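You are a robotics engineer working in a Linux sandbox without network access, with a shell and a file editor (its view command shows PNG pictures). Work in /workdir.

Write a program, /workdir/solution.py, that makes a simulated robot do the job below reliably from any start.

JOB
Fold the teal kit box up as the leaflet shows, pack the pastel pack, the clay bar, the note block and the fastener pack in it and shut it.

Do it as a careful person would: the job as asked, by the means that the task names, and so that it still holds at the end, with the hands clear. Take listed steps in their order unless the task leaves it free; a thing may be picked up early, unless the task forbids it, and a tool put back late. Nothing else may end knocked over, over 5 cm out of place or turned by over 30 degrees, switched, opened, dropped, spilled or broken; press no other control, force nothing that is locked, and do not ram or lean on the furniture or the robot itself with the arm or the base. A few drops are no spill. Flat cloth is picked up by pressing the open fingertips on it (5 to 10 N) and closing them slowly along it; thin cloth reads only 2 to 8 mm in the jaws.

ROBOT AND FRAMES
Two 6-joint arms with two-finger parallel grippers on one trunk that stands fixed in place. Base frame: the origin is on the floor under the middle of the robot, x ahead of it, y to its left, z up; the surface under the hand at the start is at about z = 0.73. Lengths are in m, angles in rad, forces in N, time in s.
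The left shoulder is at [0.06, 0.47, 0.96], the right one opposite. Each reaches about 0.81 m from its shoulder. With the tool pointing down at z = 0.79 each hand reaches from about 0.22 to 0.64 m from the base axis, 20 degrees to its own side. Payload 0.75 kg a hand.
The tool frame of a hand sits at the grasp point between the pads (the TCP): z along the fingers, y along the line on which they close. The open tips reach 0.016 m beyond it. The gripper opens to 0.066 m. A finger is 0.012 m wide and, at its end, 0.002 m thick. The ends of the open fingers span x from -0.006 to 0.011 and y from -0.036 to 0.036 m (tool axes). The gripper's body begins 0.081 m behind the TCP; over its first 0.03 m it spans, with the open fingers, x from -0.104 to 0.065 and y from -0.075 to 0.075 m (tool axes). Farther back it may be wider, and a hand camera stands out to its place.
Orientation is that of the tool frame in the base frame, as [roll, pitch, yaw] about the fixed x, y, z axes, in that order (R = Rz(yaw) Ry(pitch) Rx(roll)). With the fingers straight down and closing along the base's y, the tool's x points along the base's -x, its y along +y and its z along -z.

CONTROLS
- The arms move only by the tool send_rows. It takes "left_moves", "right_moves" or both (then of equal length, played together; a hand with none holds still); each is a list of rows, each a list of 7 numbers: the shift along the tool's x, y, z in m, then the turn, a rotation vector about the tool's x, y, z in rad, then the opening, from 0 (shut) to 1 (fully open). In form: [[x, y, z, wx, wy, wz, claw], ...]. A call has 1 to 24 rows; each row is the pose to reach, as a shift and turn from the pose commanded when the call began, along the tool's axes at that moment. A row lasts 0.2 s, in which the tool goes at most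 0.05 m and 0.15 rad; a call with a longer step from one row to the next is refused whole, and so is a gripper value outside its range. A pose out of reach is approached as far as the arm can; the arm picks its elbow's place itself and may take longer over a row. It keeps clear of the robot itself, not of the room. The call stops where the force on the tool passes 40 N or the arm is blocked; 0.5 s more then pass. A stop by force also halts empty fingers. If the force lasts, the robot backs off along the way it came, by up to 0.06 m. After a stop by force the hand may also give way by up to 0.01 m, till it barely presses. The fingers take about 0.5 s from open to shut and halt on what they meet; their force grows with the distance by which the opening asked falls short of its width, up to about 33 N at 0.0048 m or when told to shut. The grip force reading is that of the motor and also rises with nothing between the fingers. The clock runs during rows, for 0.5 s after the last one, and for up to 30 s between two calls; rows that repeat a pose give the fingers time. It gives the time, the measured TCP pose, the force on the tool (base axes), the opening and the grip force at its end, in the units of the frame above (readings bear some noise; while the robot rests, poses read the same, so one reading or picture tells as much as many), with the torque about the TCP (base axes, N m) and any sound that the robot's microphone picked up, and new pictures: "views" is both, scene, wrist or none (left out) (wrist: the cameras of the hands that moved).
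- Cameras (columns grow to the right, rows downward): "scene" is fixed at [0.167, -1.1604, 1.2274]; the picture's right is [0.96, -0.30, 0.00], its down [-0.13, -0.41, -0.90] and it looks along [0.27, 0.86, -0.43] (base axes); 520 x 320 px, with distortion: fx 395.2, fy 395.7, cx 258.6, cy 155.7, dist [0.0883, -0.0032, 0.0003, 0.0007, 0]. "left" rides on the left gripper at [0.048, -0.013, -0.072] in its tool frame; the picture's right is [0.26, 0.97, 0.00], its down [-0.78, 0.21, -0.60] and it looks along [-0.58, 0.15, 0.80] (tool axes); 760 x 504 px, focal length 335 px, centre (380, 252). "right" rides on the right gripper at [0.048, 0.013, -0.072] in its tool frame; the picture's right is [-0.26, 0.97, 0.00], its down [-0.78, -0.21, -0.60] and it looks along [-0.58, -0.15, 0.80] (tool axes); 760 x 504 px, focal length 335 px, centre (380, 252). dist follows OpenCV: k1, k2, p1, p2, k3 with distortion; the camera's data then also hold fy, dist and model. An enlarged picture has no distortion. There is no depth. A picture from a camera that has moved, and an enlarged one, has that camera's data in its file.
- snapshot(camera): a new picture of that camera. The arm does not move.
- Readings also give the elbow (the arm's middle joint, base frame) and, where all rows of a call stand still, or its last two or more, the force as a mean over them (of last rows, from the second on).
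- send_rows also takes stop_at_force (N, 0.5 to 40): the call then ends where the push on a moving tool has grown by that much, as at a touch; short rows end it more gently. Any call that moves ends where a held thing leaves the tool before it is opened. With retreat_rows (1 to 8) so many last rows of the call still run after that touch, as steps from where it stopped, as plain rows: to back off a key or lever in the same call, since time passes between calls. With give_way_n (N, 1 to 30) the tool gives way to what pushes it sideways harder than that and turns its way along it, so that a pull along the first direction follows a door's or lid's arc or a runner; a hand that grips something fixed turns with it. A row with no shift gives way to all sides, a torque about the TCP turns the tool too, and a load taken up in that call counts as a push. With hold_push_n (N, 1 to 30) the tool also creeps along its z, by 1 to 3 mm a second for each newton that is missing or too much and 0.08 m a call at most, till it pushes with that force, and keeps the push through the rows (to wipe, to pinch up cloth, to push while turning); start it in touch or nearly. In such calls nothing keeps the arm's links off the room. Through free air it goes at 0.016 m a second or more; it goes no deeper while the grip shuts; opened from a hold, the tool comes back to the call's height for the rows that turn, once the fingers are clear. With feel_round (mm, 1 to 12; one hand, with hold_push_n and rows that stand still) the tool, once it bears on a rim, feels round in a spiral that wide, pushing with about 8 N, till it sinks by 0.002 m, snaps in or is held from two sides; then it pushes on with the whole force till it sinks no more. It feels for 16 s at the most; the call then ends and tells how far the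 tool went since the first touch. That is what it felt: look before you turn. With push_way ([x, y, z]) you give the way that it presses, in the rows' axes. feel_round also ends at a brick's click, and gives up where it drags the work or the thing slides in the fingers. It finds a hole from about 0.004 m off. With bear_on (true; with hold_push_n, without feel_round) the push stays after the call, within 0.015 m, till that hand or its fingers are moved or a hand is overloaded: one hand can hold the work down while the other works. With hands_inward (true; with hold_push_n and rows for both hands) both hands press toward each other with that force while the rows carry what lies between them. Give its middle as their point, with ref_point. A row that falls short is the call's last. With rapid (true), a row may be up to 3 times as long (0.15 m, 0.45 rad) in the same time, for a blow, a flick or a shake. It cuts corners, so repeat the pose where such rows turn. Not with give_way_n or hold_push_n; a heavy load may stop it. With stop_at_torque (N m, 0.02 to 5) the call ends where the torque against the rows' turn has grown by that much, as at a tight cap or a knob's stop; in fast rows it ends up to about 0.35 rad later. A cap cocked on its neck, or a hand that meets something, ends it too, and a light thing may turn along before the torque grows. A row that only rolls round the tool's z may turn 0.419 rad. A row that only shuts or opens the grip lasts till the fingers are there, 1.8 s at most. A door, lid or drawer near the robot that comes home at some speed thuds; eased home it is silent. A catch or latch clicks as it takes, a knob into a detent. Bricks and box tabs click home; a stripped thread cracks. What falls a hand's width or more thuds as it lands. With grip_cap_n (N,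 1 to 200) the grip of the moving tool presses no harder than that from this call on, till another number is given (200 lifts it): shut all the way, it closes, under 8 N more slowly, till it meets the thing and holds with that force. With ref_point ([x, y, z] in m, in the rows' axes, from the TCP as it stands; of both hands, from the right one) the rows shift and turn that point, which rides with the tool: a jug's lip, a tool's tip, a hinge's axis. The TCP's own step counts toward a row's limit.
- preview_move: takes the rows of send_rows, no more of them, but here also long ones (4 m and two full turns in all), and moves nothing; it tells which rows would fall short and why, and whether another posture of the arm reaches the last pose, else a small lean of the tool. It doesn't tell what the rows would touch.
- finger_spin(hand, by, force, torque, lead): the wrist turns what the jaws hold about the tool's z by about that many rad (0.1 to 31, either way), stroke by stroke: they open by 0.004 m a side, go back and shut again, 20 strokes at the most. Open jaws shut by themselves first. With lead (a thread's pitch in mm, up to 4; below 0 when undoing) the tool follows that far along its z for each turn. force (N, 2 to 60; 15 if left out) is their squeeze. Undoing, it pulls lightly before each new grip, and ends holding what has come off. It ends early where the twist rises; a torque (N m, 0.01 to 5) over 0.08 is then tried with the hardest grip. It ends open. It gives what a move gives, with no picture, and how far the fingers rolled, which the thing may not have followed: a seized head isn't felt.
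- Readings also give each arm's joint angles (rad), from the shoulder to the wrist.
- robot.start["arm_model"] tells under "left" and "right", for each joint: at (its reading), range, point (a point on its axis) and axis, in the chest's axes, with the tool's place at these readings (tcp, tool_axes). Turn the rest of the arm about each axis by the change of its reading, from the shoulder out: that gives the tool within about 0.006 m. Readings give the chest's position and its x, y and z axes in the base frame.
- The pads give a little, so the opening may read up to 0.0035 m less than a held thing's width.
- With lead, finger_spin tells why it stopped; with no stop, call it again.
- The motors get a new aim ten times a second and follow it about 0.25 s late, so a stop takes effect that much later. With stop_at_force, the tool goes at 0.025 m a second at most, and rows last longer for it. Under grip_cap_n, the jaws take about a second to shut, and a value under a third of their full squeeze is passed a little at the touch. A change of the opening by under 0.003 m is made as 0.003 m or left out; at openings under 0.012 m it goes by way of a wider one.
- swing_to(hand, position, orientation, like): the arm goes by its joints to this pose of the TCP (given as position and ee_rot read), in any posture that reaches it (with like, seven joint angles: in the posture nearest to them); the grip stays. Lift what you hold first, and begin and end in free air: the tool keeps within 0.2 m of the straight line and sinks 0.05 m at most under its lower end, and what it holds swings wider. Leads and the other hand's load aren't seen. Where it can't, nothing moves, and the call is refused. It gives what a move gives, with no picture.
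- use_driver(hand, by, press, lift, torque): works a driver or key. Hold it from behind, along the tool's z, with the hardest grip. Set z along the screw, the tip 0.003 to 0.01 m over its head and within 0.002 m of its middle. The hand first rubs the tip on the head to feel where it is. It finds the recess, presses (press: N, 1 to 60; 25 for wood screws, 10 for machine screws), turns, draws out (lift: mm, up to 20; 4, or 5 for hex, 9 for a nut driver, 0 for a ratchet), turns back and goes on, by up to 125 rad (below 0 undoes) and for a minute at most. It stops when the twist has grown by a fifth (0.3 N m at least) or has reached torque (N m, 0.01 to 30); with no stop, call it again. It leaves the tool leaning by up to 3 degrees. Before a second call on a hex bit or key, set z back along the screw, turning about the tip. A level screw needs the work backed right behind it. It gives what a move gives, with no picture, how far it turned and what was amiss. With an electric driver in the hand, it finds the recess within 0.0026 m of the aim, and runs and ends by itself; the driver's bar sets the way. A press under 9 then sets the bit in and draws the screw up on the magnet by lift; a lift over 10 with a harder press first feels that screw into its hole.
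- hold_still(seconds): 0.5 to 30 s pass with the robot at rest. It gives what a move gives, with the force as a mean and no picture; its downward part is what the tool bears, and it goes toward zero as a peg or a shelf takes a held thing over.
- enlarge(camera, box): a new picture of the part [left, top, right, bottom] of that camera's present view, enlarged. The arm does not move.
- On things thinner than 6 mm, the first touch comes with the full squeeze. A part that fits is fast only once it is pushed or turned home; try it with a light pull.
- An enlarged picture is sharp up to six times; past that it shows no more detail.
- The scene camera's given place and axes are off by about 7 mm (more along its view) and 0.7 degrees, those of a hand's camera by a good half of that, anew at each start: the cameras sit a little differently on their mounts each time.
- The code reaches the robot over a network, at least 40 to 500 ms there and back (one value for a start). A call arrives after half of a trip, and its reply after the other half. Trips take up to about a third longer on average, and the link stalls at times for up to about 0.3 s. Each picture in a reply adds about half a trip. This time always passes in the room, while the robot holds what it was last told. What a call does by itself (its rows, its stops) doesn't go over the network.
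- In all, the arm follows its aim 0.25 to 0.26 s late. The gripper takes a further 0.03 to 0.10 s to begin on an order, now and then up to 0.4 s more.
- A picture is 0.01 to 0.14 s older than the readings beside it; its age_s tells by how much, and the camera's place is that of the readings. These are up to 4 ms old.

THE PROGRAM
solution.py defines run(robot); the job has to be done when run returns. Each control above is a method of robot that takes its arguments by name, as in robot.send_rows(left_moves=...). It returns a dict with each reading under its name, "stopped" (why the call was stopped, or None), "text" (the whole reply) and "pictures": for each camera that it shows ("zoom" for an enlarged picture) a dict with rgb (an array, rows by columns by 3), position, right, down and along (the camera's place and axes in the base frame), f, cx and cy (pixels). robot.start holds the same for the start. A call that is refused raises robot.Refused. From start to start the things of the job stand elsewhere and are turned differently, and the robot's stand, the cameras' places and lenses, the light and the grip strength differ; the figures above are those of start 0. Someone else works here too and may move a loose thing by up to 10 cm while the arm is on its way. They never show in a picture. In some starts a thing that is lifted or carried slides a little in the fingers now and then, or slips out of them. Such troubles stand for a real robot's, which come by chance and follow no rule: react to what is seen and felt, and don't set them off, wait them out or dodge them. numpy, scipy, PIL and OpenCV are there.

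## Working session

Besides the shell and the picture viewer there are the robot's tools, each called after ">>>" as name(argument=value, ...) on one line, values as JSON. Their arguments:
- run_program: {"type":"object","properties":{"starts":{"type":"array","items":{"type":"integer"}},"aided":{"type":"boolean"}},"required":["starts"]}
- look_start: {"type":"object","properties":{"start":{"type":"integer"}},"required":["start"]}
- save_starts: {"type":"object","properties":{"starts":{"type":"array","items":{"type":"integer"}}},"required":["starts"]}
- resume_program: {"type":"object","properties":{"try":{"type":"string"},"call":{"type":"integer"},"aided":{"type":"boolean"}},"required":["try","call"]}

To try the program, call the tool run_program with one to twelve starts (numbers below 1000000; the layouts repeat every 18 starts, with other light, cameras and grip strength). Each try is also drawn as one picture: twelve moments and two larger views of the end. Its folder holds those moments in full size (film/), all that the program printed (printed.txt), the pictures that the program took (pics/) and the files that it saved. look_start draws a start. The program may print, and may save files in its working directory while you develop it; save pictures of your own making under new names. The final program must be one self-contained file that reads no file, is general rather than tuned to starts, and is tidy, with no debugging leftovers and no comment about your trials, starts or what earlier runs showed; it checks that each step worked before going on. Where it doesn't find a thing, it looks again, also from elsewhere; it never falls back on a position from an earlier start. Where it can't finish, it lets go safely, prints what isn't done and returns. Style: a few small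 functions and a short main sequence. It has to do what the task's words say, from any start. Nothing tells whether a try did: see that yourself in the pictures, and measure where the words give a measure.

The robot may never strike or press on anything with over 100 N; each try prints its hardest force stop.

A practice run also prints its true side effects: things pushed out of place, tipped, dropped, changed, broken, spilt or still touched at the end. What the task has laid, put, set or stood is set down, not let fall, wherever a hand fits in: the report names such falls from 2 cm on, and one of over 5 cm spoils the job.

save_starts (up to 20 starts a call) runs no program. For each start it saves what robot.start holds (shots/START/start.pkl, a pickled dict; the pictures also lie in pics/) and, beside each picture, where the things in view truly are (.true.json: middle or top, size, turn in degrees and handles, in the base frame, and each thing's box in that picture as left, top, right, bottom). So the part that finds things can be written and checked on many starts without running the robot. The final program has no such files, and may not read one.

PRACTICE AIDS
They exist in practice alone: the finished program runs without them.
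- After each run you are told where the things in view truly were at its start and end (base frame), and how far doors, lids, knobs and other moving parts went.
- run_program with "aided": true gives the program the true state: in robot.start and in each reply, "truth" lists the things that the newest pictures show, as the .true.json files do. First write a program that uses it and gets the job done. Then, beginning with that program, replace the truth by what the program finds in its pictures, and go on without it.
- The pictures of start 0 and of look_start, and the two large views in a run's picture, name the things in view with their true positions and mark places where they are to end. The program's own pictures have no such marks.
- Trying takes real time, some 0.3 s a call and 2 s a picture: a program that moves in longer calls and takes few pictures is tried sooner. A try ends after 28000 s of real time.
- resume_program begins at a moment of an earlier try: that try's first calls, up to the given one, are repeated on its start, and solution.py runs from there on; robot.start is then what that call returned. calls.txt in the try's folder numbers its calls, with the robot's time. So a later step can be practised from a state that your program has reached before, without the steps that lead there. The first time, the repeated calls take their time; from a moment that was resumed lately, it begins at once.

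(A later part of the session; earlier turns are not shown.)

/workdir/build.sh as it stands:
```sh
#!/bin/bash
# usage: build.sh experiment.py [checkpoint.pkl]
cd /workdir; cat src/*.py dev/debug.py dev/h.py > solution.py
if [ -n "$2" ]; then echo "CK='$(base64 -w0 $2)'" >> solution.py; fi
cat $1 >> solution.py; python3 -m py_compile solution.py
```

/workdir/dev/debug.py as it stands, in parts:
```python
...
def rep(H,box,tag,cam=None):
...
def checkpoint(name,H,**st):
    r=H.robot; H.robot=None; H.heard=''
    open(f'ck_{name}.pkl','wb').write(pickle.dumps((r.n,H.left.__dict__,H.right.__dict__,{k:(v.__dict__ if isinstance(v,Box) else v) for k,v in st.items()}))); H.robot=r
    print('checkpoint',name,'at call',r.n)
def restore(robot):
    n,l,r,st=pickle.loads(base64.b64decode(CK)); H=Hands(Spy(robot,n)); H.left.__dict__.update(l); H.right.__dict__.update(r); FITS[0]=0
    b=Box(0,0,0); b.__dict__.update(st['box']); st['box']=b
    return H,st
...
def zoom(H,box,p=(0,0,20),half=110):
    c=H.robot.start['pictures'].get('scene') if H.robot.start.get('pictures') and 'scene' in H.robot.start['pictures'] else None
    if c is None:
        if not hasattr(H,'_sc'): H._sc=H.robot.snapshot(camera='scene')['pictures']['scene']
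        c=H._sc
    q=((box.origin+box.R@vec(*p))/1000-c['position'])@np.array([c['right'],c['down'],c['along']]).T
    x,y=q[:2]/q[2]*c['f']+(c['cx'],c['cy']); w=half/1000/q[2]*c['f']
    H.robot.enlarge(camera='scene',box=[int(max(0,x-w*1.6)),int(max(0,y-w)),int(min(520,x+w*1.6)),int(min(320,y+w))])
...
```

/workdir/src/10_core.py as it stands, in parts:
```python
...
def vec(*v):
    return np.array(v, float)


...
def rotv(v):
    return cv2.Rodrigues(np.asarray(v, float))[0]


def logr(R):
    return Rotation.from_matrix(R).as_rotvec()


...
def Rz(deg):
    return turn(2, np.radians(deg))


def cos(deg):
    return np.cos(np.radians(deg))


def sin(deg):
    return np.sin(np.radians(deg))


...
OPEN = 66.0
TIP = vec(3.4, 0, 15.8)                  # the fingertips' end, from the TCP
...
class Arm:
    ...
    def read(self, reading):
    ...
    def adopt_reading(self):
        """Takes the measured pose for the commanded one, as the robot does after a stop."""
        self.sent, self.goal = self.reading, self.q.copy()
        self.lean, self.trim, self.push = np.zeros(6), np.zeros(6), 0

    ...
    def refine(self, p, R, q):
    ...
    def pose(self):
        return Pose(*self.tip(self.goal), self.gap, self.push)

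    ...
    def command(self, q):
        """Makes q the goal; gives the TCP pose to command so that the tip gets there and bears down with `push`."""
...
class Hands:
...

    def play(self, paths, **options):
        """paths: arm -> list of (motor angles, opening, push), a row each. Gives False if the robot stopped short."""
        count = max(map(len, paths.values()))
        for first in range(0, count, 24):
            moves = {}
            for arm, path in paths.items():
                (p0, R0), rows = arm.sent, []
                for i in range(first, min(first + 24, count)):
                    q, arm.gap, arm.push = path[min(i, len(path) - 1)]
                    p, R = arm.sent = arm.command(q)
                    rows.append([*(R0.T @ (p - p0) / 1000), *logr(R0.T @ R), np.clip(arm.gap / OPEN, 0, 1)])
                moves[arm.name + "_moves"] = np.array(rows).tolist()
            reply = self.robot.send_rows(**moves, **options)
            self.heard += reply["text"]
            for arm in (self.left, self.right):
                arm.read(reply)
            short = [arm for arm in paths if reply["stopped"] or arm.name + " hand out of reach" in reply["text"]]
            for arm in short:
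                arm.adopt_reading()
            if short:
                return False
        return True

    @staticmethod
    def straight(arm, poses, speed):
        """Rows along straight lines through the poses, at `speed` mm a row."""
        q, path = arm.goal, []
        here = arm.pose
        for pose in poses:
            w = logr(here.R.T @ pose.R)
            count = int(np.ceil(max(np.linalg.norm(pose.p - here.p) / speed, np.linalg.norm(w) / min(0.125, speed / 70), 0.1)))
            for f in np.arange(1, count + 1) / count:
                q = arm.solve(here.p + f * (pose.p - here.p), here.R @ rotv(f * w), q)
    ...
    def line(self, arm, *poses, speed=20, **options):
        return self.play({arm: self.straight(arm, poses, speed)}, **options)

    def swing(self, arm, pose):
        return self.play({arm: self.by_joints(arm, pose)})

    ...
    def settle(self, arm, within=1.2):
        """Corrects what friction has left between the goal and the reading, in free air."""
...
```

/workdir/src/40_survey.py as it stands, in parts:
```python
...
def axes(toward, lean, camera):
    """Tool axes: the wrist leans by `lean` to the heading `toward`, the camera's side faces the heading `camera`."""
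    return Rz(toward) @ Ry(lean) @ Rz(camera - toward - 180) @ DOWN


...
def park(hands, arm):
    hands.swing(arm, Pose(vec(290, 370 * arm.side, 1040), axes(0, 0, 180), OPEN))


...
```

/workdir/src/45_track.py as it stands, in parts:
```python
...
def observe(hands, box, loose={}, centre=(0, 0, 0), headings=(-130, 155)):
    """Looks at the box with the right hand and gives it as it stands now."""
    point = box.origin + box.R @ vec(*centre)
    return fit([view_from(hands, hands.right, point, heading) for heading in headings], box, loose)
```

View /workdir/start0/pics/000_scene.png

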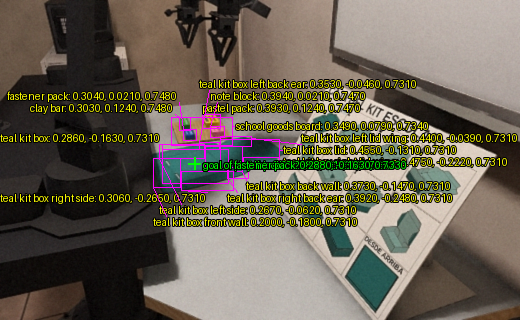

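```bash
cd /workdir; ls pics runs/019_start7 runs/019_start7/pics | head -80; cat runs/020_start7/printed.txt; cat runs/017_start7/printed.txt; cat runs/015_start7/printed.txt
```

```text
pics:

runs/019_start7:
calls.txt
ck_survey.pkl
film
film.png
fit01.jpg
fit01.pkl
geo.pkl
pics
printed.txt
solution.py

runs/019_start7/pics:
000_left.json
000_left.png
000_right.json
000_right.png
000_scene.json
000_scene.png
005_right.json
005_right.png
009_right.json
009_right.png
013_right.json
013_right.png
017_right.json
017_right.png
020_right.json
020_right.png
024_right.json
024_right.png
028_right.json
028_right.png
034_left.json
034_left.png
038_left.json
038_left.png
042_left.json
042_left.png
046_left.json
046_left.png
050_left.json
050_left.png
054_left.json
054_left.png
058_left.json
058_left.png
063_right.json
063_right.png
067_right.json
067_right.png
071_right.json
071_right.png
073_right.json
073_right.png
078_right.json
078_right.png
082_right.json
082_right.png
[54] touch:  box(-6 -2 -0 y0 t0) |r -1 -102 1.2 e -0.9 0.3 0.4 F -0 -0 3 w60.8 g0
[55] closed:  box(-5 -4 -0 y0 t0) |r 0 -102 1.1 e 0.4 -0.1 0.3 F -0 -1 8 w47.4 g7
[58] released:  box(-3 8 -0 y-1 t0) |r 0 -100 78.0 e 0.3 0.7 -0.5 F 5 4 -2 w60.8 g0
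  fit1: 344.3 -139.7 4.7 RS=-0~1 n=281/348
[64] seen:  box(-5 -2 -0 y0 t0)
[67] touch:  box(-5 -2 -0 y0 t0) |r -1 -100 1.1 e -0.6 -1.4 0.4 F -3 -1 6 w65.6 g0
[68] closed:  box(-4 -4 -0 y0 t0) |r 0 -100 1.3 e 0.2 -1.3 0.6 F -2 -1 8 w53.4 g8
[70] lean 10 gap 52.9:  box(-2 3 1 y-1 t0) |r 0 -91 5.9 e 0.3 0.5 -0.7 F -2 -2 4 w34.2 g0
[71] lean 20 gap 51.8:  box(-2 3 -0 y-1 t0) |r -2 -90 8.7 e -1.6 -0.3 -2.2 F -4 -5 2 w13.4 g0
[72] lean 30 gap 50.1:  box(-2 3 -0 y-1 t0) |r -2 -87 11.9 e -2.0 0.3 -2.6 F -4 -5 2 w0.0 g14
[73] lean 40 gap 47.9:  box(-2 3 -0 y-1 t0) |r -2 -83 14.1 e -1.9 0.4 -3.3 F -5 -5 2 w0.0 g14
[75] released:  box(-2 3 -0 y-1 t0) |r 2 -93 80.5 e 1.7 0.4 0.2 F 5 5 -3 w60.5 g0
  fit2: 347.3 -135.0 4.0 RS=0~1 n=281/339
[81] seen:  box(-5 -2 -0 y0 t0)
[87] touch:  box(-5 -2 -0 y0 t0) |r -2 102 0.5 e -2.2 0.1 -0.2 F -5 -5 6 w63.0 g0
[88] closed: LS=2 box(-4 -4 -0 y0 t0) |r -2 105 1.3 e -1.5 3.1 0.5 F -0 1 7 w33.6 g5
[91] released:  box(-0 -36 1 y2 t0) |r -1 103 79.0 e -0.6 2.6 0.5 F 0 -1 -4 w60.2 g0
  fit3: 352.8 -168.6 6.4 LS=0~1 n=289/345
[97] seen:  box(-6 -2 1 y-0 t0)
[103] touch:  box(-6 -2 -0 y-0 t0) |r 1 100 0.8 e 0.6 2.0 0.1 F -2 -4 6 w65.9 g0
[104] closed: LS=1 box(-5 -1 -0 y1 t0) |r 1 101 1.0 e 0.9 2.4 0.3 F -1 -2 7 w47.4 g6
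[106] lean 10 gap 46.9:  box(-3 -24 -0 y2 t0) |r -2 87 3.2 e -2.1 -1.9 -2.9 F 2 3 -1 w0.0 g26
[107] lean 20 gap 45.8:  box(-3 -24 1 y2 t0) |r -3 83 4.3 e -2.8 -4.2 -5.6 F 6 4 -5 w0.0 g26
[108] lean 30 gap 44.0:  box(-3 -24 1 y2 t0) |r -2 81 7.2 e -2.4 -3.3 -5.8 F 6 4 -4 w0.0 g25
[109] lean 40 gap 41.8:  box(-3 -24 1 y2 t0) |r -3 79 10.2 e -3.4 -2.3 -5.2 F 0 1 2 w0.0 g26
[111] released:  box(-3 -25 1 y2 t0) |r -1 95 80.4 e -1.1 0.9 0.1 F 1 -1 -4 w60.2 g0
  fit4: 355.8 -192.3 8.1 LS=1~1 n=287/332
[117] seen:  box(-6 -2 1 y-0 t0)
checkpoint side at call 117
[58] above:  box(-8 -3 -1 y-0 t0) |r 1 -105 6.5 e 1.0 -0.8 -0.1 F 5 3 -3 w54.1
[59] pressed:  box(-7 -2 -1 y-0 t0) |r 2 -105 0.9 e 2.1 -0.8 2.6 F -7 -5 12 w53.8
[60] closed:  box(-6 -3 -1 y-0 t0) |r 3 -102 1.2 e 3.5 1.8 2.8 F -4 -2 10 w45.1
grip 8.3
[62] lean 45: RS=17 box(-4 -1 -1 y-0 t0) |r 4 -91 12.7 e 3.6 1.4 3.1 F -3 -3 2 w24.3
grip 0.1
[64] open: RS=15 box(-0 9 -1 y-3 t0) |r 1 -96 30.7 e 1.4 2.5 1.5 F 5 5 -6 w59.8
[66] released: RS=15 box(-0 9 -1 y-3 t0) |r -0 -107 60.0 e -0.4 2.7 -0.0 F 5 4 -3 w64.0
[71] straddled: RS=14 box(-0 12 -1 y-3 t0) |r 0 -95 20.0 e 0.2 0.3 1.6 F -4 -0 3 w40.0
[74] at 70: RS=15 box(-1 18 -0 y-4 t0) |r 1 -90 23.5 e 1.2 -1.1 1.3 F -0 -2 -4 w0.0
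[75]    rest: RS=15 box(-1 18 -0 y-4 t0) |r 0 -91 21.4 e 0.3 2.0 1.2 F 2 0 3 w30.1
[78] at 90: RS=14 box(-1 21 -0 y-4 t0) |r -0 -80 24.3 e -0.1 1.8 0.8 F -5 -4 3 w0.6
[79]    rest: RS=14 box(-1 21 -0 y-4 t0) |r 1 -83 24.1 e 1.1 3.1 1.1 F 5 3 -4 w30.4
[83] at 90: RS=14 box(-1 21 -0 y-4 t0) |r -1 -79 24.3 e -1.1 2.4 0.8 F -4 -3 2 w0.0
[84]    rest: RS=14 box(-1 21 -0 y-4 t0) |r -0 -83 23.7 e -0.2 2.9 0.7 F 5 3 -3 w30.1
[87] at 112: RS=14 box(-1 21 -0 y-4 t0) |r -0 -70 23.5 e -0.1 3.0 1.6 F -4 -5 2 w0.0
[88]    rest: RS=14 box(-1 21 -0 y-4 t0) |r -0 -74 24.5 e -0.1 3.4 1.3 F 5 4 -3 w29.4
[91] at 125: RS=14 box(-1 21 -0 y-4 t0) |r -1 -65 21.4 e -1.0 4.0 1.9 F -4 -5 2 w0.6
[92]    rest: RS=14 box(-1 21 -0 y-4 t0) |r 1 -70 23.0 e 0.7 3.2 1.3 F 5 4 -4 w29.8
[95] at 70: RS=14 box(-1 21 -0 y-4 t0) |r -0 -86 23.8 e -0.3 3.3 1.6 F 1 2 3 w0.0
[96]    rest: RS=14 box(-1 21 -0 y-4 t0) |r -1 -82 23.9 e -0.5 3.0 0.6 F -4 -3 0 w29.8
checkpoint side at call 96
[58] above:  box(-8 -3 -1 y-0 t0) |r 1 -101 6.7 e 1.2 -1.1 0.3 F 2 -0 2 w60.2
[59] pressed:  box(-8 -2 -1 y-0 t0) |r -2 -101 0.9 e -1.5 -1.0 7.5 F -13 -7 25 w60.8
[60] closed:  box(-6 -7 -1 y-0 t0) |r 0 -102 0.8 e 0.0 -2.3 7.4 F -10 -9 25 w53.1
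grip 9.3
[61] lean 28: RS=30 box(-1 1 -1 y-0 t0) |r 5 -95 14.2 e 5.5 -2.2 7.1 F -2 -4 3 w45.4
grip 0.0
[62] lean 42: RS=12 box(-1 -0 -0 y-0 t0) |r 2 -86 13.2 e 2.3 2.3 1.6 F -3 -5 3 w9.3
grip 0.1
[64] open: RS=12 box(-1 5 -1 y-0 t0) |r 2 -92 31.6 e 1.7 2.0 1.5 F 4 5 -5 w65.9
[66] released: RS=12 box(-1 5 -1 y-0 t0) |r -0 -101 60.6 e -0.0 2.0 0.6 F 5 3 -3 w65.9
[67] 10s: RS=12 box(-1 5 -1 y-0 t0) |r -0 -101 60.6 e -0.0 2.0 0.6 F 5 3 -3 w65.9
```

View /workdir/runs/020_start7/fit01.jpg

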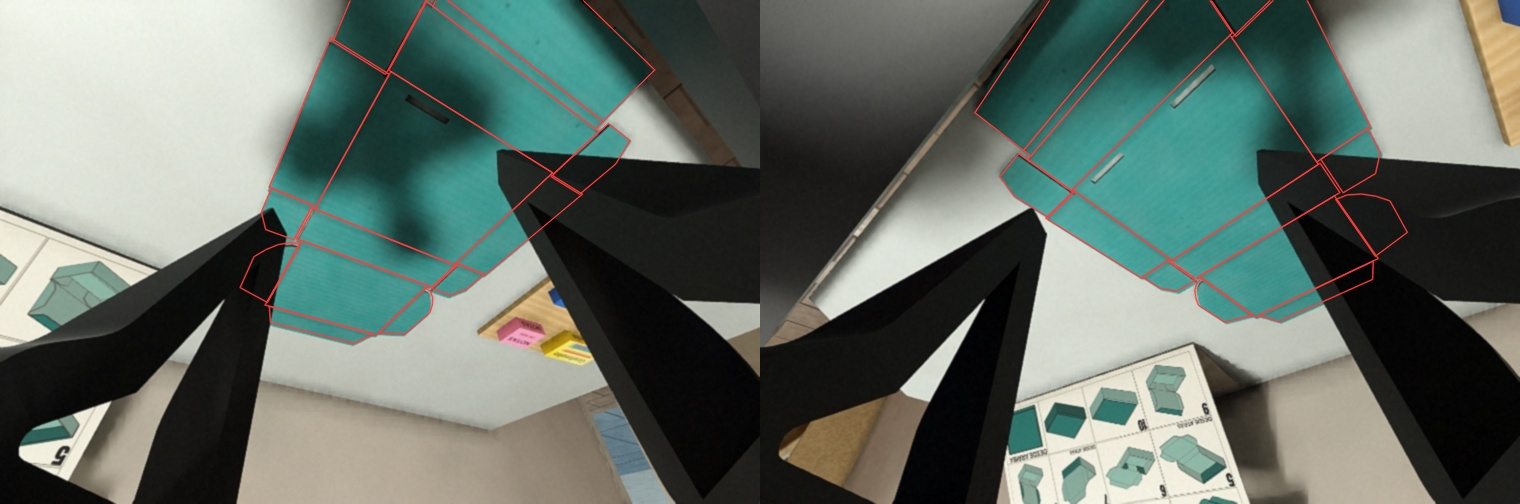

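```bash
cd /workdir; cat > dev/h.py <<'E'
def shifted(pose,d): return pose._replace(p=pose.p+d)
def now(H,k): return H.robot.truth[k]['now']
def by_finger(box,point,toward,lean,gap,camera=180,push=0):
    R=axes(toward,lean,camera); y=R[:,1]*np.sign(R[:,1]@(Rz(toward)@vec(1,0,0)))
    return box.pose(vec(*point)-y*gap/2,R,gap,push)
def shut(path): return [(q,0,p) for q,g,p in path]
E
cat > dev/e13.py <<'E'
def side(H,box,s,holder,pusher):
    Hd=lambda v,z,push=0: box.pose((0,v,z),axes(-90*s,38,180),1.5,push)
    F=lambda r,th,lean=10,push=0,dz=0: by_finger(box,(0,s*(81.5+r*cos(th)),0.4+r*sin(th)+dz),90*s,lean,60,push=push)
    H.swing(holder,Hd(-s*35,70)); H.swing(pusher,F(48,0,dz=60))
    H.line(holder,Hd(-s*35,12)); H.line(holder,Hd(-s*35,4,15),speed=4); rep(H,box,'held')
    H.line(pusher,F(48,0,dz=8)); H.settle(pusher); H.line(pusher,F(48,0,push=8),speed=3); rep(H,box,'stands','scene')
    H.line(holder,Hd(-s*20,4,15),speed=4); rep(H,box,'dragged','scene')
    F0=F; F=lambda r,th,lean=10,push=0,dz=0: shifted(F0(r,th,lean,push,dz),box.R@vec(0,5*s,0))
    H.line(pusher,F(38,0,push=4),*[F(38,t) for t in (10,25,40,55)],speed=12); rep(H,box,'pried','scene')
    H.line(pusher,F(60,45),F(58,10),F(48,4),speed=12); rep(H,box,'rest','scene')
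    H.line(pusher,F(36,10),F(28,35),F(26,60),F(26,90,15),F(26,112,20),speed=8); rep(H,box,'swept','scene'); zoom(H,box)
    H.line(pusher,F(30,60,15),F(30,60,15,dz=60),speed=10); rep(H,box,'rest','scene')
    H.line(holder,Hd(-s*20,10),Hd(-s*35,90))
def run(robot):
    H,st=restore(robot); box=st['box']; L,Rr=H.left,H.right
    park(H,Rr)
    side(H,box,-1,L,Rr); park(H,L)
    box=observe(H,box,{('side',-1):(0,120)}); rep(H,box,'seen')
    side(H,box,1,Rr,L); park(H,L)
    box=observe(H,box,{('side',1):(0,120)}); rep(H,box,'seen')
    checkpoint('side',H,box=box)
E
./build.sh dev/e13.py runs/019_start7/ck_survey.pkl
```

```text
(no output)
```

>>> resume_program(try="runs/019_start7", call=51, aided=true)

```text
start 7: the program ran to its end; ended at 205 s after 56 calls; force stops 0; side effects: none; picture: runs/021_start7/film.png
truly, at the start (base frame, m): teal kit box middle [0.335, -0.153, 0.731], turned -84.0 degrees; pastel pack middle [0.423, 0.202, 0.747], turned -82.0 degrees; teal kit box inside top [0.337, -0.152, 0.733], turned -84.0 degrees; clay bar middle [0.333, 0.19, 0.748], turned -82.0 degrees; note block middle [0.436, 0.1, 0.747], turned -82.0 degrees; fastener pack middle [0.347, 0.088, 0.748], turned -82.0 degrees; school goods board middle [0.384, 0.151, 0.734], turned -82.0 degrees; teal kit box left front ear middle [0.235, -0.06, 0.731], turned to -0.0 degrees (shut 90.0, open 0.0); teal kit box left side middle [0.325, -0.05, 0.731], turned to 0.0 degrees (shut 90.0, open 0.0); teal kit box front wall middle [0.248, -0.162, 0.731], turned to -0.0 degrees (shut 90.0, open 0.0); teal kit box wall top middle [0.223, -0.164, 0.731], turned to -0.0 degrees (shut 90.0, open 0.0); teal kit box inner wall middle [0.198, -0.167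, 0.731], turned to -0.0 degrees (shut 90.0, open 0.0); teal kit box left back ear middle [0.412, -0.041, 0.731], turned to 0.0 degrees (shut 90.0, open 0.0); teal kit box left lid wing middle [0.499, -0.042, 0.731], turned to 0.0 degrees (shut 90.0, open 0.0); teal kit box back wall middle [0.423, -0.143, 0.731], turned to -0.0 degrees (shut 90.0, open 0.0); teal kit box right front ear middle [0.256, -0.265, 0.731], turned to -0.0 degrees (shut 90.0, open 0.0)
truly, at the end (base frame, m): teal kit box middle [0.34, -0.148, 0.731], turned -84.0 degrees; pastel pack middle [0.423, 0.202, 0.747], turned -82.0 degrees; teal kit box inside top [0.342, -0.148, 0.733], turned -84.0 degrees; clay bar middle [0.333, 0.19, 0.748], turned -82.0 degrees; note block middle [0.436, 0.1, 0.747], turned -82.0 degrees; fastener pack middle [0.347, 0.088, 0.748], turned -82.0 degrees; teal kit box wall top middle [0.228, -0.159, 0.732], turned to -0.0 degrees (shut 90.0, open 0.0); teal kit box front wall middle [0.253, -0.156, 0.732], turned to 0.0 degrees (shut 90.0, open 0.0); teal kit box inner wall middle [0.203, -0.161, 0.732], turned to -0.0 degrees (shut 90.0, open 0.0); teal kit box left front ear middle [0.24, -0.054, 0.732], turned to 0.0 degrees (shut 90.0, open 0.0); teal kit box left side middle [0.33, -0.045, 0.732], turned to 0.0 degrees (shut 90.0, open 0.0); teal kit box right front ear middle [0.261, -0.259, 0.732], turned to 0.0 degrees (shut 90.0, open 0.0); teal kit box right side middle [0.35, -0.25, 0.732], turned to 0.3 degrees (shut 90.0, open 0.0); teal kit box back wall middle [0.428, -0.139, 0.732], turned to 0.0 degrees (shut 90.0, open 0.0); teal kit box left back ear middle [0.418, -0.037, 0.732], turned to 0.1 degrees (shut 90.0, open 0.0); teal kit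 box right back ear middle [0.438, -0.242, 0.732], turned to 0.2 degrees (shut 90.0, open 0.0)
truly, parts that move: teal kit box left front ear turns from 90 (shut) to 0 (open) degrees: -0 at the start, -0 to -0 on the way, 0 at the end; teal kit box left side turns from 90 (shut) to 0 (open) degrees: 0 at the start, 0 to 0.1 on the way, 0 at the end; teal kit box front wall turns from 90 (shut) to 0 (open) degrees: -0 at the start, -0 to -0 on the way, 0 at the end; teal kit box wall top turns from 90 (shut) to 0 (open) degrees: -0 at the start, -0 to -0 on the way, -0 at the end; teal kit box inner wall turns from 90 (shut) to 0 (open) degrees: -0 at the start, -0 to -0 on the way, -0 at the end; teal kit box left back ear turns from 90 (shut) to 0 (open) degrees: 0 at the start, 0 to 0.1 on the way, 0.1 at the end; teal kit box left lid wing turns from 90 (shut) to 0 (open) degrees: 0 at the start, 0 to 0 on the way, 0 at the end; teal kit box back wall turns from 90 (shut) to 0 (open) degrees: -0 at the start, -0 to -0 on the way, 0 at the end
[56] held:  box(-6 -4 -0 y0 t0) |l -4 34 3.9 e -3.5 -1.3 -0.1 F -4 8 11 w1.3 g0 |r -1 -100 63.3 e -1.2 -0.1 -2.3 F -0 0 2 w60.2 g0
[59] stands:  box(-6 -4 -0 y0 t0) |l -3 33 4.0 e -3.3 -1.7 -0.0 F -3 7 11 w1.3 g0 |r -1 -100 5.5 e -1.4 -0.2 -0.2 F -1 -2 8 w60.2 g0
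[61] dragged:  box(-4 -8 -0 y0 t0) |l 1 21 4.2 e 1.3 1.3 0.2 F -5 14 14 w1.3 g0 |r -1 -100 5.4 e -1.4 -0.3 -0.3 F -1 -2 9 w60.2 g0
[63] pried:  box(-4 -8 -0 y0 t0) |l 1 21 4.2 e 1.3 1.2 0.2 F -4 10 11 w1.3 g0 |r 1 -79 36.8 e 0.8 -0.1 0.1 F -0 -1 -4 w60.2 g0
[65] rest:  box(-4 -8 -0 y0 t0) |l 1 21 4.2 e 1.3 0.8 0.2 F -4 11 11 w1.3 g0 |r 1 -104 9.1 e 0.9 1.3 0.1 F -4 -2 4 w60.2 g0
[67] swept:  box(-4 -9 -0 y0 t0) |l 1 21 4.0 e 1.2 0.5 -0.0 F -4 8 10 w1.3 g0 |r -0 -48 35.1 e -0.3 0.2 0.3 F 2 1 3 w60.2 g0
[71] rest:  box(-4 -9 -0 y0 t0) |l 1 20 4.0 e 1.3 0.2 -0.0 F -3 8 11 w1.3 g0 |r -0 -74 93.9 e -0.3 -1.1 -0.3 F -1 0 -4 w60.2 g0
  fit1: 343.8 -156.6 6.2 RS=0~1 n=281/342
[79] seen:  box(-6 -2 -0 y-0 t0)
[83] held:  box(-5 -1 -0 y-0 t0) |l -2 97 65.2 e -2.0 -3.1 -0.4 F -4 10 2 w59.5 g0 |r 0 -37 3.4 e 0.2 -1.8 -0.6 F -6 -3 11 w0.3 g0
[88] stands:  box(-5 -1 -0 y-0 t0) |l 1 101 4.8 e 0.7 0.7 -0.8 F -4 9 6 w59.5 g0 |r 1 -37 3.3 e 0.5 -1.6 -0.7 F -5 -3 10 w0.3 g0
[90] dragged:  box(-3 5 -0 y-0 t0) |l 1 101 4.8 e 0.8 0.7 -0.8 F -4 8 6 w59.8 g0 |r 4 -29 3.7 e 4.0 -9.1 -0.3 F -8 -10 13 w0.6 g0
[92] pried:  box(-3 8 -0 y-0 t0) |l 2 81 36.0 e 2.0 1.9 -0.8 F -5 14 2 w59.5 g0 |r 4 -26 3.7 e 4.3 -5.8 -0.3 F -3 -5 10 w0.6 g0
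[94] rest:  box(-3 8 -0 y-0 t0) |l 2 106 8.6 e 1.7 1.1 -0.4 F -4 12 2 w59.5 g0 |r 4 -25 3.7 e 4.3 -5.3 -0.3 F -3 -5 10 w0.6 g0
[96] swept:  box(-3 9 -0 y-0 t0) |l 0 49 34.0 e 0.3 0.4 -0.8 F 6 -16 -4 w59.5 g0 |r 5 -25 3.6 e 4.6 -4.6 -0.4 F -3 -6 9 w0.6 g0
[99] rest:  box(-3 9 -0 y-0 t0) |l 2 72 96.6 e 1.9 -0.9 2.5 F 2 -5 -3 w59.5 g0 |r 5 -24 3.6 e 4.6 -4.2 -0.4 F -2 -5 9 w0.6 g0
  fit2: 346.0 -145.6 5.6 LS=0~1 n=291/343
[107] seen:  box(-6 -2 -0 y0 t0)
checkpoint side at call 107
```

```bash
cd /workdir; cat > dev/e13.py <<'E'
def side(H,box,s,holder,pusher):
    Hd=lambda v,z,push=0: box.pose((0,v,z),axes(-90*s,38,180),1.5,push)
    F=lambda r,th,lean=10,push=0,dz=0: by_finger(box,(0,s*(81.5+r*cos(th)),0.4+r*sin(th)+dz),90*s,lean,60,push=push)
    H.swing(holder,Hd(-s*35,70)); H.swing(pusher,F(48,0,dz=60))
    H.line(holder,Hd(-s*35,12)); H.line(holder,Hd(-s*35,4,25),speed=4)
    H.line(pusher,F(48,0,dz=8)); H.settle(pusher); H.line(pusher,F(48,0,push=8),speed=3)
    H.line(holder,Hd(-s*25,4,25),speed=4); rep(H,box,'dragged','scene')
    F0=F; F=lambda r,th,lean=10,push=0,dz=0: shifted(F0(r,th,lean,push,dz),box.R@vec(0,5*s,0))
    for c in (6,9,12,15):
        H.line(pusher,F(43-c,0,push=8),speed=4); rep(H,box,f'preload {c}')
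        H.line(pusher,*[F(43-c,t) for t in (10,25,45)],speed=12); rep(H,box,'pried','scene')
        if now(H,('left','right')[s<0]+' side')>10: break
        H.line(pusher,F(50,15),F(45,0,dz=5)); H.line(pusher,F(45,0,push=8),speed=3)
        H.line(holder,Hd(-s*(25-c/2),4,25),speed=4)
    zoom(H,box)
    H.line(pusher,F(60,45),F(58,10),F(48,4),speed=12); rep(H,box,'rest','scene')
    H.line(pusher,F(36,10),F(28,35),F(26,60),F(26,90,15),F(26,112,20),speed=8); rep(H,box,'swept','scene'); zoom(H,box)
    H.line(pusher,F(30,60,15),F(30,60,15,dz=60),speed=10); rep(H,box,'rest','scene')
    H.line(holder,Hd(-s*20,10),Hd(-s*35,90))
def run(robot):
    H,st=restore(robot); box=st['box']; L,Rr=H.left,H.right
    park(H,Rr)
    side(H,box,-1,L,Rr); park(H,L)
    box=observe(H,box,{('side',-1):(0,120)}); rep(H,box,'seen')
    side(H,box,1,Rr,L); park(H,L)
    box=observe(H,box,{('side',1):(0,120)}); rep(H,box,'seen')
    checkpoint('side',H,box=box)
E
./build.sh dev/e13.py runs/019_start7/ck_survey.pkl
```

```text
(no output)
```

>>> resume_program(try="runs/019_start7", call=51, aided=true)

```text
start 7: the program crashed; ended at 151 s after 31 calls; force stops 0; side effects: kit box is still touched; picture: runs/022_start7/film.png
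truly, at the start (base frame, m): teal kit box middle [0.335, -0.153, 0.731], turned -84.0 degrees; pastel pack middle [0.423, 0.202, 0.747], turned -82.0 degrees; teal kit box inside top [0.337, -0.152, 0.733], turned -84.0 degrees; clay bar middle [0.333, 0.19, 0.748], turned -82.0 degrees; note block middle [0.436, 0.1, 0.747], turned -82.0 degrees; fastener pack middle [0.347, 0.088, 0.748], turned -82.0 degrees; school goods board middle [0.384, 0.151, 0.734], turned -82.0 degrees; teal kit box left front ear middle [0.235, -0.06, 0.731], turned to -0.0 degrees (shut 90.0, open 0.0); teal kit box left side middle [0.325, -0.05, 0.731], turned to 0.0 degrees (shut 90.0, open 0.0); teal kit box front wall middle [0.248, -0.162, 0.731], turned to -0.0 degrees (shut 90.0, open 0.0); teal kit box wall top middle [0.223, -0.164, 0.731], turned to -0.0 degrees (shut 90.0, open 0.0); teal kit box inner wall middle [0.198, -0.167, 0.731], turned to -0.0 degrees (shut 90.0, open 0.0); teal kit box left back ear middle [0.412, -0.041, 0.731], turned to 0.0 degrees (shut 90.0, open 0.0); teal kit box left lid wing middle [0.499, -0.042, 0.731], turned to 0.0 degrees (shut 90.0, open 0.0); teal kit box back wall middle [0.423, -0.143, 0.731], turned to -0.0 degrees (shut 90.0, open 0.0); teal kit box right front ear middle [0.256, -0.265, 0.731], turned to -0.0 degrees (shut 90.0, open 0.0)
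truly, at the end (base frame, m): teal kit box middle [0.341, -0.158, 0.731], turned -83.0 degrees; pastel pack middle [0.423, 0.202, 0.747], turned -82.0 degrees; teal kit box inside top [0.343, -0.158, 0.733], turned -83.0 degrees; clay bar middle [0.333, 0.19, 0.748], turned -82.0 degrees; note block middle [0.436, 0.1, 0.747], turned -82.0 degrees; fastener pack middle [0.347, 0.088, 0.748], turned -82.0 degrees; teal kit box left side middle [0.329, -0.056, 0.732], turned to 0.3 degrees (shut 90.0, open 0.0); teal kit box right side middle [0.352, -0.252, 0.749], turned to 53.8 degrees (shut 90.0, open 0.0); teal kit box back wall middle [0.429, -0.148, 0.732], turned to 0.1 degrees (shut 90.0, open 0.0); teal kit box front wall middle [0.253, -0.169, 0.732], turned to 0.1 degrees (shut 90.0, open 0.0); teal kit box left back ear middle [0.416, -0.046, 0.732], turned to 0.1 degrees (shut 90.0, open 0.0); teal kit box left front ear middle [0.239, -0.067, 0.732], turned to 0.1 degrees (shut 90.0, open 0.0); teal kit box wall top middle [0.229, -0.172, 0.732], turned to -0.0 degrees (shut 90.0, open 0.0); teal kit box right front ear middle [0.262, -0.262, 0.749], turned to 0.1 degrees (shut 90.0, open 0.0); teal kit box right back ear middle [0.439, -0.242, 0.749], turned to 0.2 degrees (shut 90.0, open 0.0); teal kit box inner wall middle [0.204, -0.174, 0.732], turned to -0.0 degrees (shut 90.0, open 0.0)
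truly, parts that move: teal kit box left front ear turns from 90 (shut) to 0 (open) degrees: -0 at the start, -0 to 0.1 on the way, 0.1 at the end; teal kit box left side turns from 90 (shut) to 0 (open) degrees: 0 at the start, 0 to 0.3 on the way, 0.3 at the end; teal kit box front wall turns from 90 (shut) to 0 (open) degrees: -0 at the start, -0 to 0.2 on the way, 0.1 at the end; teal kit box wall top turns from 90 (shut) to 0 (open) degrees: -0 at the start, -0 to -0 on the way, -0 at the end; teal kit box inner wall turns from 90 (shut) to 0 (open) degrees: -0 at the start, -0 to -0 on the way, -0 at the end; teal kit box left back ear turns from 90 (shut) to 0 (open) degrees: 0 at the start, 0 to 0.1 on the way, 0.1 at the end; teal kit box left lid wing turns from 90 (shut) to 0 (open) degrees: 0 at the start, 0 to 0 on the way, 0 at the end; teal kit box back wall turns from 90 (shut) to 0 (open) degrees: -0 at the start, -0 to 0.1 on the way, 0.1 at the end
[63] dragged:  box(-3 -8 -0 y0 t0) |l -1 27 3.9 e -0.6 1.7 -0.1 F -6 16 19 w1.3 g0 |r 0 -101 5.2 e 0.4 -0.8 -0.4 F 0 -3 10 w60.2 g1
[64] preload 6:  box(-3 -9 -0 y0 t0) |l -0 27 3.7 e -0.4 1.6 -0.3 F -5 16 19 w1.3 g0 |r 0 -101 4.9 e 0.5 -6.7 -0.7 F -7 -8 12 w60.5 g1
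[66] pried:  box(-3 -9 -0 y0 t0) |l -0 26 3.7 e -0.1 1.2 -0.3 F -3 12 17 w1.0 g0 |r 1 -84 32.0 e 1.2 -0.7 0.2 F -1 -1 -4 w60.2 g0
[70] preload 9:  box(-2 -10 -0 y0 t0) |l 1 24 3.7 e 0.7 1.8 -0.3 F -5 16 19 w1.3 g0 |r 2 -102 6.9 e 2.4 -11.0 1.3 F -7 -11 14 w60.8 g3
[72] pried: RS=25 box(-2 -10 -0 y0 t0) |l 1 24 3.8 e 0.7 1.6 -0.2 F -5 15 18 w1.3 g0 |r 2 -97 24.5 e 2.3 -15.8 -5.2 F -0 -9 -5 w61.4 g4
[76] rest: RS=8 box(-2 -10 -0 y0 t0) |l 1 23 3.7 e 0.9 0.8 -0.3 F -3 11 16 w1.0 g0 |r -0 -104 8.8 e -0.2 0.6 -0.2 F -5 -2 2 w60.2 g0
[78] swept: RS=103 box(-1 -8 -0 y1 t0) |l 2 23 3.7 e 2.1 1.0 -0.3 F -3 12 16 w1.0 g0 |r 5 -55 35.6 e 4.5 -6.5 0.8 F 2 -3 5 w60.5 g2
[81] rest: RS=54 box(-1 -8 -0 y1 t0) |l 2 23 3.7 e 2.2 0.7 -0.3 F -3 9 15 w1.0 g0 |r -1 -74 94.7 e -0.8 -1.9 0.6 F 0 -0 -4 w60.2 g0
Traceback (most recent call last):
  File "solution.py", line 750, in run
    side(H,box,-1,L,Rr); park(H,L)
    ~~~~^^^^^^^^^^^^^^^
  File "solution.py", line 746, in side
    H.line(holder,Hd(-s*20,10),Hd(-s*35,90))
    ~~~~~~^^^^^^^^^^^^^^^^^^^^^^^^^^^^^^^^^^
  File "solution.py", line 238, in line
    return self.play({arm: self.straight(arm, poses, speed)}, **options)
           ~~~~~~~~~^^^^^^^^^^^^^^^^^^^^^^^^^^^^^^^^^^^^^^^^^^^^^^^^^^^^
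  File "solution.py", line 197, in play
    reply = self.robot.send_rows(**moves, **options)
  File "solution.py", line 670, in f
    r=getattr(s._r,k)(**kw); s.n+=1; s._note(r)
Refused: row 1 steps farther than a row can; nothing moved
```

```bash
cd /workdir; python3 - <<'E'
import re
s=open('src/10_core.py').read()
old=s[s.index("    def play(self, paths"):s.index("    @staticmethod\n    def straight")]
new='''    def play(self, paths, **options):
        """paths: arm -> list of (motor angles, opening, push), a row each. Gives False if the robot stopped short."""
        rows = []
        for i in range(max(map(len, paths.values()))):
            steps = {}
            for arm, path in paths.items():
                q, arm.gap, arm.push = path[min(i, len(path) - 1)]
                (p0, R0), (p, R) = rows[-1][arm][:2] if rows else arm.sent, arm.command(q)
                steps[arm] = (p0, R0, p - p0, logr(R0.T @ R))
            count = 1 + int(max(max(np.linalg.norm(d) / 48, np.linalg.norm(w) / 0.145) for _, _, d, w in steps.values()))
            rows += [{arm: (p + f * d, R @ rotv(f * w), arm.gap) for arm, (p, R, d, w) in steps.items()}
                     for f in np.arange(1, count + 1) / count]
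        return all(self.send(rows[first:first + 24], options) for first in range(0, len(rows), 24))

    def send(self, rows, options):
        moves = {}
        for arm in rows[0]:
            (p0, R0), arm.sent = arm.sent, rows[-1][arm][:2]
            moves[arm.name + "_moves"] = np.array([[*(R0.T @ (p - p0) / 1000), *logr(R0.T @ R), np.clip(gap / OPEN, 0, 1)]
                                                   for p, R, gap in (row[arm] for row in rows)]).tolist()
        reply = self.robot.send_rows(**moves, **options)
        self.heard += reply["text"]
        for arm in (self.left, self.right):
            arm.read(reply)
        DEBUG_LOG(self, reply)
        short = [arm for arm in rows[0] if reply["stopped"] or arm.name + " hand out of reach" in reply["text"]]
        for arm in short:
            arm.adopt_reading()
        return not short

'''
open('src/10_core.py','w').write(s.replace(old,new))
d=open('dev/debug.py').read()
d+='''LOG=[]
def DEBUG_LOG(H,r):
    for a in (H.left,H.right): LOG.append((a.name,a.q,a.refine(a.sent[0]+a.sent[1]@TIP,a.sent[1],a.q),a.goal,a.force,vec(*r[a.name+'_ft_torque'])))
    pickle.dump(LOG,open('log.pkl','wb'))
'''
open('dev/debug.py','w').write(d)
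E
cat > dev/e13.py <<'E'
def side(H,box,s,holder,pusher):
    name=('left','right')[s<0]+' side'
    Hd=lambda v,z,push=0: box.pose((0,v,z),axes(-90*s,38,180),1.5,push)
    F=lambda r,th,lean=10,push=0,dz=0: by_finger(box,(0,s*(81.5+r*cos(th)),0.4+r*sin(th)+dz),90*s,lean,60,push=push)
    H.swing(holder,Hd(-s*35,70)); H.swing(pusher,F(48,0,dz=60))
    H.line(holder,Hd(-s*35,12)); H.line(holder,Hd(-s*35,4,25),speed=4)
    H.line(pusher,F(48,0,dz=8)); H.settle(pusher); H.line(pusher,F(48,0,push=8),speed=3)
    H.line(holder,Hd(-s*25,4,25),speed=4); rep(H,box,'dragged','scene')
    F0=F; F=lambda r,th,lean=10,push=0,dz=0: shifted(F0(r,th,lean,push,dz),box.R@vec(0,5*s,0))
    for c in (13,16):
        H.line(pusher,F(43-c,0,push=8),speed=4); rep(H,box,f'preload {c}')
        H.line(pusher,*[F(43-c,t) for t in (20,40,60,80)],speed=12); rep(H,box,'pried','scene')
        if now(H,name)>10: break
        H.line(pusher,F(50,15),F(45,0,dz=5)); H.line(pusher,F(45,0,push=8),speed=3)
        H.line(holder,Hd(-s*(25-c/2),4,25),speed=4)
    C=lambda r,th,dz=0: box.pose((0,s*(86.5+r*cos(th)+5*sin(th)),3+r*sin(th)+dz),axes(90*s,35,180),1.5)
    H.line(pusher,F(58,45),speed=12); H.line(pusher,C(65,25),C(55,2),speed=12); rep(H,box,'rest','scene')
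    H.line(pusher,C(36,6),C(30,35),speed=8); th0=35
    for th,wait in (((90,0),(90,20),(120,0),(150,0),(150,20),(175,0)),((170,0),(180,0),(180,10)))[s>0]:
        H.line(pusher,*[C(30,t) for t in np.arange(th0,th,20)[1:]],C(30,th),speed=10)
        if wait: H.robot.hold_still(seconds=wait)
        rep(H,box,f'swept {th} {wait}','scene')
        if th>160: zoom(H,box)
        th0=max(35,th-130)
        H.line(pusher,*[C(30,t) for t in np.arange(th,th0,-20)[1:]],C(30,th0),speed=12); H.robot.snapshot(camera='scene'); print('   rest',now(H,name))
    H.robot.hold_still(seconds=30);H.robot.snapshot(camera='scene'); print('   later',now(H,name))
    H.line(pusher,C(50,35,60))
    H.line(holder,Hd(-s*20,10),Hd(-s*35,90))
def run(robot):
    H,st=restore(robot); box=st['box']; L,Rr=H.left,H.right
    park(H,Rr)
    side(H,box,-1,L,Rr); park(H,L)
    box=observe(H,box,{('side',-1):(0,120)}); rep(H,box,'seen')
    side(H,box,1,Rr,L); park(H,L)
    box=observe(H,box,{('side',1):(0,120)}); rep(H,box,'seen')
    checkpoint('side',H,box=box)
E
./build.sh dev/e13.py runs/019_start7/ck_survey.pkl
```

```text
(no output)
```

>>> resume_program(try="runs/019_start7", call=51, aided=true)

```text
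start 7: the program ran to its end; ended at 395 s after 112 calls; force stops 1, the hardest at 43 N; side effects: none; picture: runs/023_start7/film.png
truly, at the start (base frame, m): teal kit box middle [0.335, -0.153, 0.731], turned -84.0 degrees; pastel pack middle [0.423, 0.202, 0.747], turned -82.0 degrees; teal kit box inside top [0.337, -0.152, 0.733], turned -84.0 degrees; clay bar middle [0.333, 0.19, 0.748], turned -82.0 degrees; note block middle [0.436, 0.1, 0.747], turned -82.0 degrees; fastener pack middle [0.347, 0.088, 0.748], turned -82.0 degrees; school goods board middle [0.384, 0.151, 0.734], turned -82.0 degrees; teal kit box left front ear middle [0.235, -0.06, 0.731], turned to -0.0 degrees (shut 90.0, open 0.0); teal kit box left side middle [0.325, -0.05, 0.731], turned to 0.0 degrees (shut 90.0, open 0.0); teal kit box front wall middle [0.248, -0.162, 0.731], turned to -0.0 degrees (shut 90.0, open 0.0); teal kit box wall top middle [0.223, -0.164, 0.731], turned to -0.0 degrees (shut 90.0, open 0.0); teal kit box inner wall middle [0.198, -0.167, 0.731], turned to -0.0 degrees (shut 90.0, open 0.0); teal kit box left back ear middle [0.412, -0.041, 0.731], turned to 0.0 degrees (shut 90.0, open 0.0); teal kit box left lid wing middle [0.499, -0.042, 0.731], turned to 0.0 degrees (shut 90.0, open 0.0); teal kit box back wall middle [0.423, -0.143, 0.731], turned to -0.0 degrees (shut 90.0, open 0.0); teal kit box right front ear middle [0.256, -0.265, 0.731], turned to -0.0 degrees (shut 90.0, open 0.0)
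truly, at the end (base frame, m): teal kit box middle [0.347, -0.145, 0.731], turned -84.0 degrees; pastel pack middle [0.423, 0.202, 0.747], turned -82.0 degrees; teal kit box inside top [0.349, -0.145, 0.733], turned -84.0 degrees; clay bar middle [0.333, 0.19, 0.748], turned -82.0 degrees; note block middle [0.436, 0.1, 0.747], turned -82.0 degrees; fastener pack middle [0.347, 0.088, 0.748], turned -82.0 degrees; teal kit box wall top middle [0.234, -0.157, 0.732], turned to -0.0 degrees (shut 90.0, open 0.0); teal kit box front wall middle [0.259, -0.154, 0.732], turned to 0.0 degrees (shut 90.0, open 0.0); teal kit box inner wall middle [0.21, -0.159, 0.732], turned to -0.0 degrees (shut 90.0, open 0.0); teal kit box left front ear middle [0.247, -0.052, 0.732], turned to 0.0 degrees (shut 90.0, open 0.0); teal kit box right front ear middle [0.267, -0.247, 0.75], turned to -10.1 degrees (shut 90.0, open 0.0); teal kit box left side middle [0.336, -0.043, 0.732], turned to 0.7 degrees (shut 90.0, open 0.0); teal kit box right side middle [0.356, -0.234, 0.752], turned to 69.1 degrees (shut 90.0, open 0.0); teal kit box back wall middle [0.435, -0.136, 0.731], turned to 0.0 degrees (shut 90.0, open 0.0); teal kit box left back ear middle [0.424, -0.034, 0.732], turned to 0.1 degrees (shut 90.0, open 0.0); teal kit box right back ear middle [0.443, -0.229, 0.75], turned to -11.1 degrees (shut 90.0, open 0.0)
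truly, parts that move: teal kit box left front ear turns from 90 (shut) to 0 (open) degrees: -0 at the start, -0 to -0 on the way, 0 at the end; teal kit box left side turns from 90 (shut) to 0 (open) degrees: 0 at the start, 0 to 0.7 on the way, 0.7 at the end; teal kit box front wall turns from 90 (shut) to 0 (open) degrees: -0 at the start, -0 to 0.1 on the way, 0 at the end; teal kit box wall top turns from 90 (shut) to 0 (open) degrees: -0 at the start, -0 to -0 on the way, -0 at the end; teal kit box inner wall turns from 90 (shut) to 0 (open) degrees: -0 at the start, -0 to -0 on the way, -0 at the end; teal kit box left back ear turns from 90 (shut) to 0 (open) degrees: 0 at the start, 0 to 0.1 on the way, 0.1 at the end; teal kit box left lid wing turns from 90 (shut) to 0 (open) degrees: 0 at the start, 0 to 0 on the way, 0 at the end; teal kit box back wall turns from 90 (shut) to 0 (open) degrees: -0 at the start, -0 to 0.1 on the way, 0 at the end
3.0
[81] swept 120 0: RS=111 box(1 -8 -0 y3 t0) |l 3 25 3.8 e 2.7 -0.2 -0.2 F -1 6 14 w1.0 g0 |r 3 -81 28.0 e 2.6 -5.4 -1.0 F -5 -6 5 w1.6 g0
   rest 57.8
[85] swept 150 0: RBE=-10 RFE=-10 RS=140 box(1 -8 -0 y3 t0) |l 3 25 3.8 e 2.8 -0.3 -0.2 F -1 5 14 w1.0 g0 |r 3 -69 19.7 e 3.2 -6.4 1.7 F -7 -9 14 w1.9 g0
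   rest 73.2
[90] swept 150 20: RBE=-21 RFE=-21 RS=144 box(1 -8 -0 y3 t0) |l 3 25 3.8 e 2.9 -0.4 -0.2 F -1 5 14 w1.0 g0 |r 2 -68 20.5 e 2.4 -4.9 2.5 F -8 -9 13 w2.2 g1
   rest 85.6
   ! 93 stopped in row 12 (right hand): the force on the tool passed its limit at 43 N (the readings are from after the stop); the commanded pose is now the measured one
[94] swept 175 0: RBE=-28 RFE=-28 RS=146 box(2 -7 -0 y3 t0) |l 4 25 4.0 e 3.7 -0.4 0.0 F -2 4 4 w1.6 g0 |r 2 -65 18.0 e 0.0 0.0 0.0 F -1 -3 4 w1.9 g0
   rest 86.2
   later 86.1
  fit1: 348.9 -155.1 8.7 RS=87~1 n=217/311
[109] seen: RBE=-11 RFE=-11 RS=86 box(-5 -2 -0 y0 t0)
[120] dragged: RBE=-11 RFE=-10 RS=66 box(-4 3 -0 y0 t0) |l -1 100 5.0 e -1.0 0.5 -0.6 F -1 1 9 w60.2 g1 |r 5 -32 3.5 e 4.6 -6.8 -0.5 F -3 -5 9 w0.6 g0
[121] preload 13: RBE=-11 RFE=-10 RS=68 box(-3 2 -0 y-1 t0) |l 2 96 4.0 e 2.4 9.3 -1.6 F -9 28 11 w62.1 g6 |r 5 -32 3.5 e 5.2 -6.9 -0.5 F -2 -6 10 w0.6 g0
[123] pried: RBE=-11 RFE=-10 RS=69 box(0 -1 -0 y-3 t0) |l 9 56 52.9 e 9.3 -6.2 17.8 F -6 16 1 w60.2 g0 |r 6 -32 3.6 e 6.4 -6.6 -0.4 F -3 -3 6 w0.6 g0
[127] preload 16: RBE=-11 RFE=-10 RS=69 box(-1 5 -0 y-3 t0) |l 9 79 23.9 e 8.7 -5.1 18.3 F -5 14 2 w60.2 g0 |r 6 -25 3.5 e 5.6 -7.0 -0.5 F -2 -5 9 w0.6 g0
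[129] pried: RBE=-11 RFE=-10 RS=69 box(-1 6 -0 y-3 t0) |l 11 52 58.8 e 11.1 -9.2 26.6 F -5 17 1 w60.2 g0 |r 6 -25 3.5 e 5.6 -6.7 -0.5 F -2 -6 8 w0.6 g0
[135] rest: RBE=-11 RFE=-10 RS=69 box(-1 7 -0 y-3 t0) |l 10 132 28.9 e 9.7 -9.4 24.0 F -2 6 3 w1.9 g0 |r 6 -24 3.5 e 5.9 -6.7 -0.5 F -3 -4 9 w0.6 g0
[138] swept 170 0: RBE=-11 RFE=-10 RS=69 box(-1 8 -0 y-3 t0) |l 12 49 35.6 e 11.5 -9.3 27.4 F -4 11 3 w1.9 g0 |r 6 -23 3.6 e 5.6 -6.4 -0.4 F -2 -4 8 w0.3 g0
   rest 0.6
[143] swept 180 0: RBE=-11 RFE=-10 RS=69 box(-1 8 -0 y-3 t0) |l 12 46 31.6 e 11.7 -10.3 28.6 F -3 8 5 w1.9 g0 |r 6 -23 3.6 e 5.8 -5.8 -0.4 F -1 -3 8 w0.3 g0
   rest 0.6
[149] swept 180 10: RBE=-11 RFE=-10 RS=69 box(-2 9 -0 y-3 t0) |l 12 46 30.1 e 12.2 -10.5 27.1 F -4 9 3 w1.9 g0 |r 6 -22 3.6 e 5.8 -5.4 -0.4 F -0 -3 8 w0.3 g0
   rest 0.7
   later 0.7
  fit2: 351.6 -144.0 6.0 LS=2~1 RS=72~1 n=223/317
[163] seen: RBE=-11 RFE=-10 RS=69 box(-5 -1 -0 y-0 t0)
checkpoint side at call 163
```

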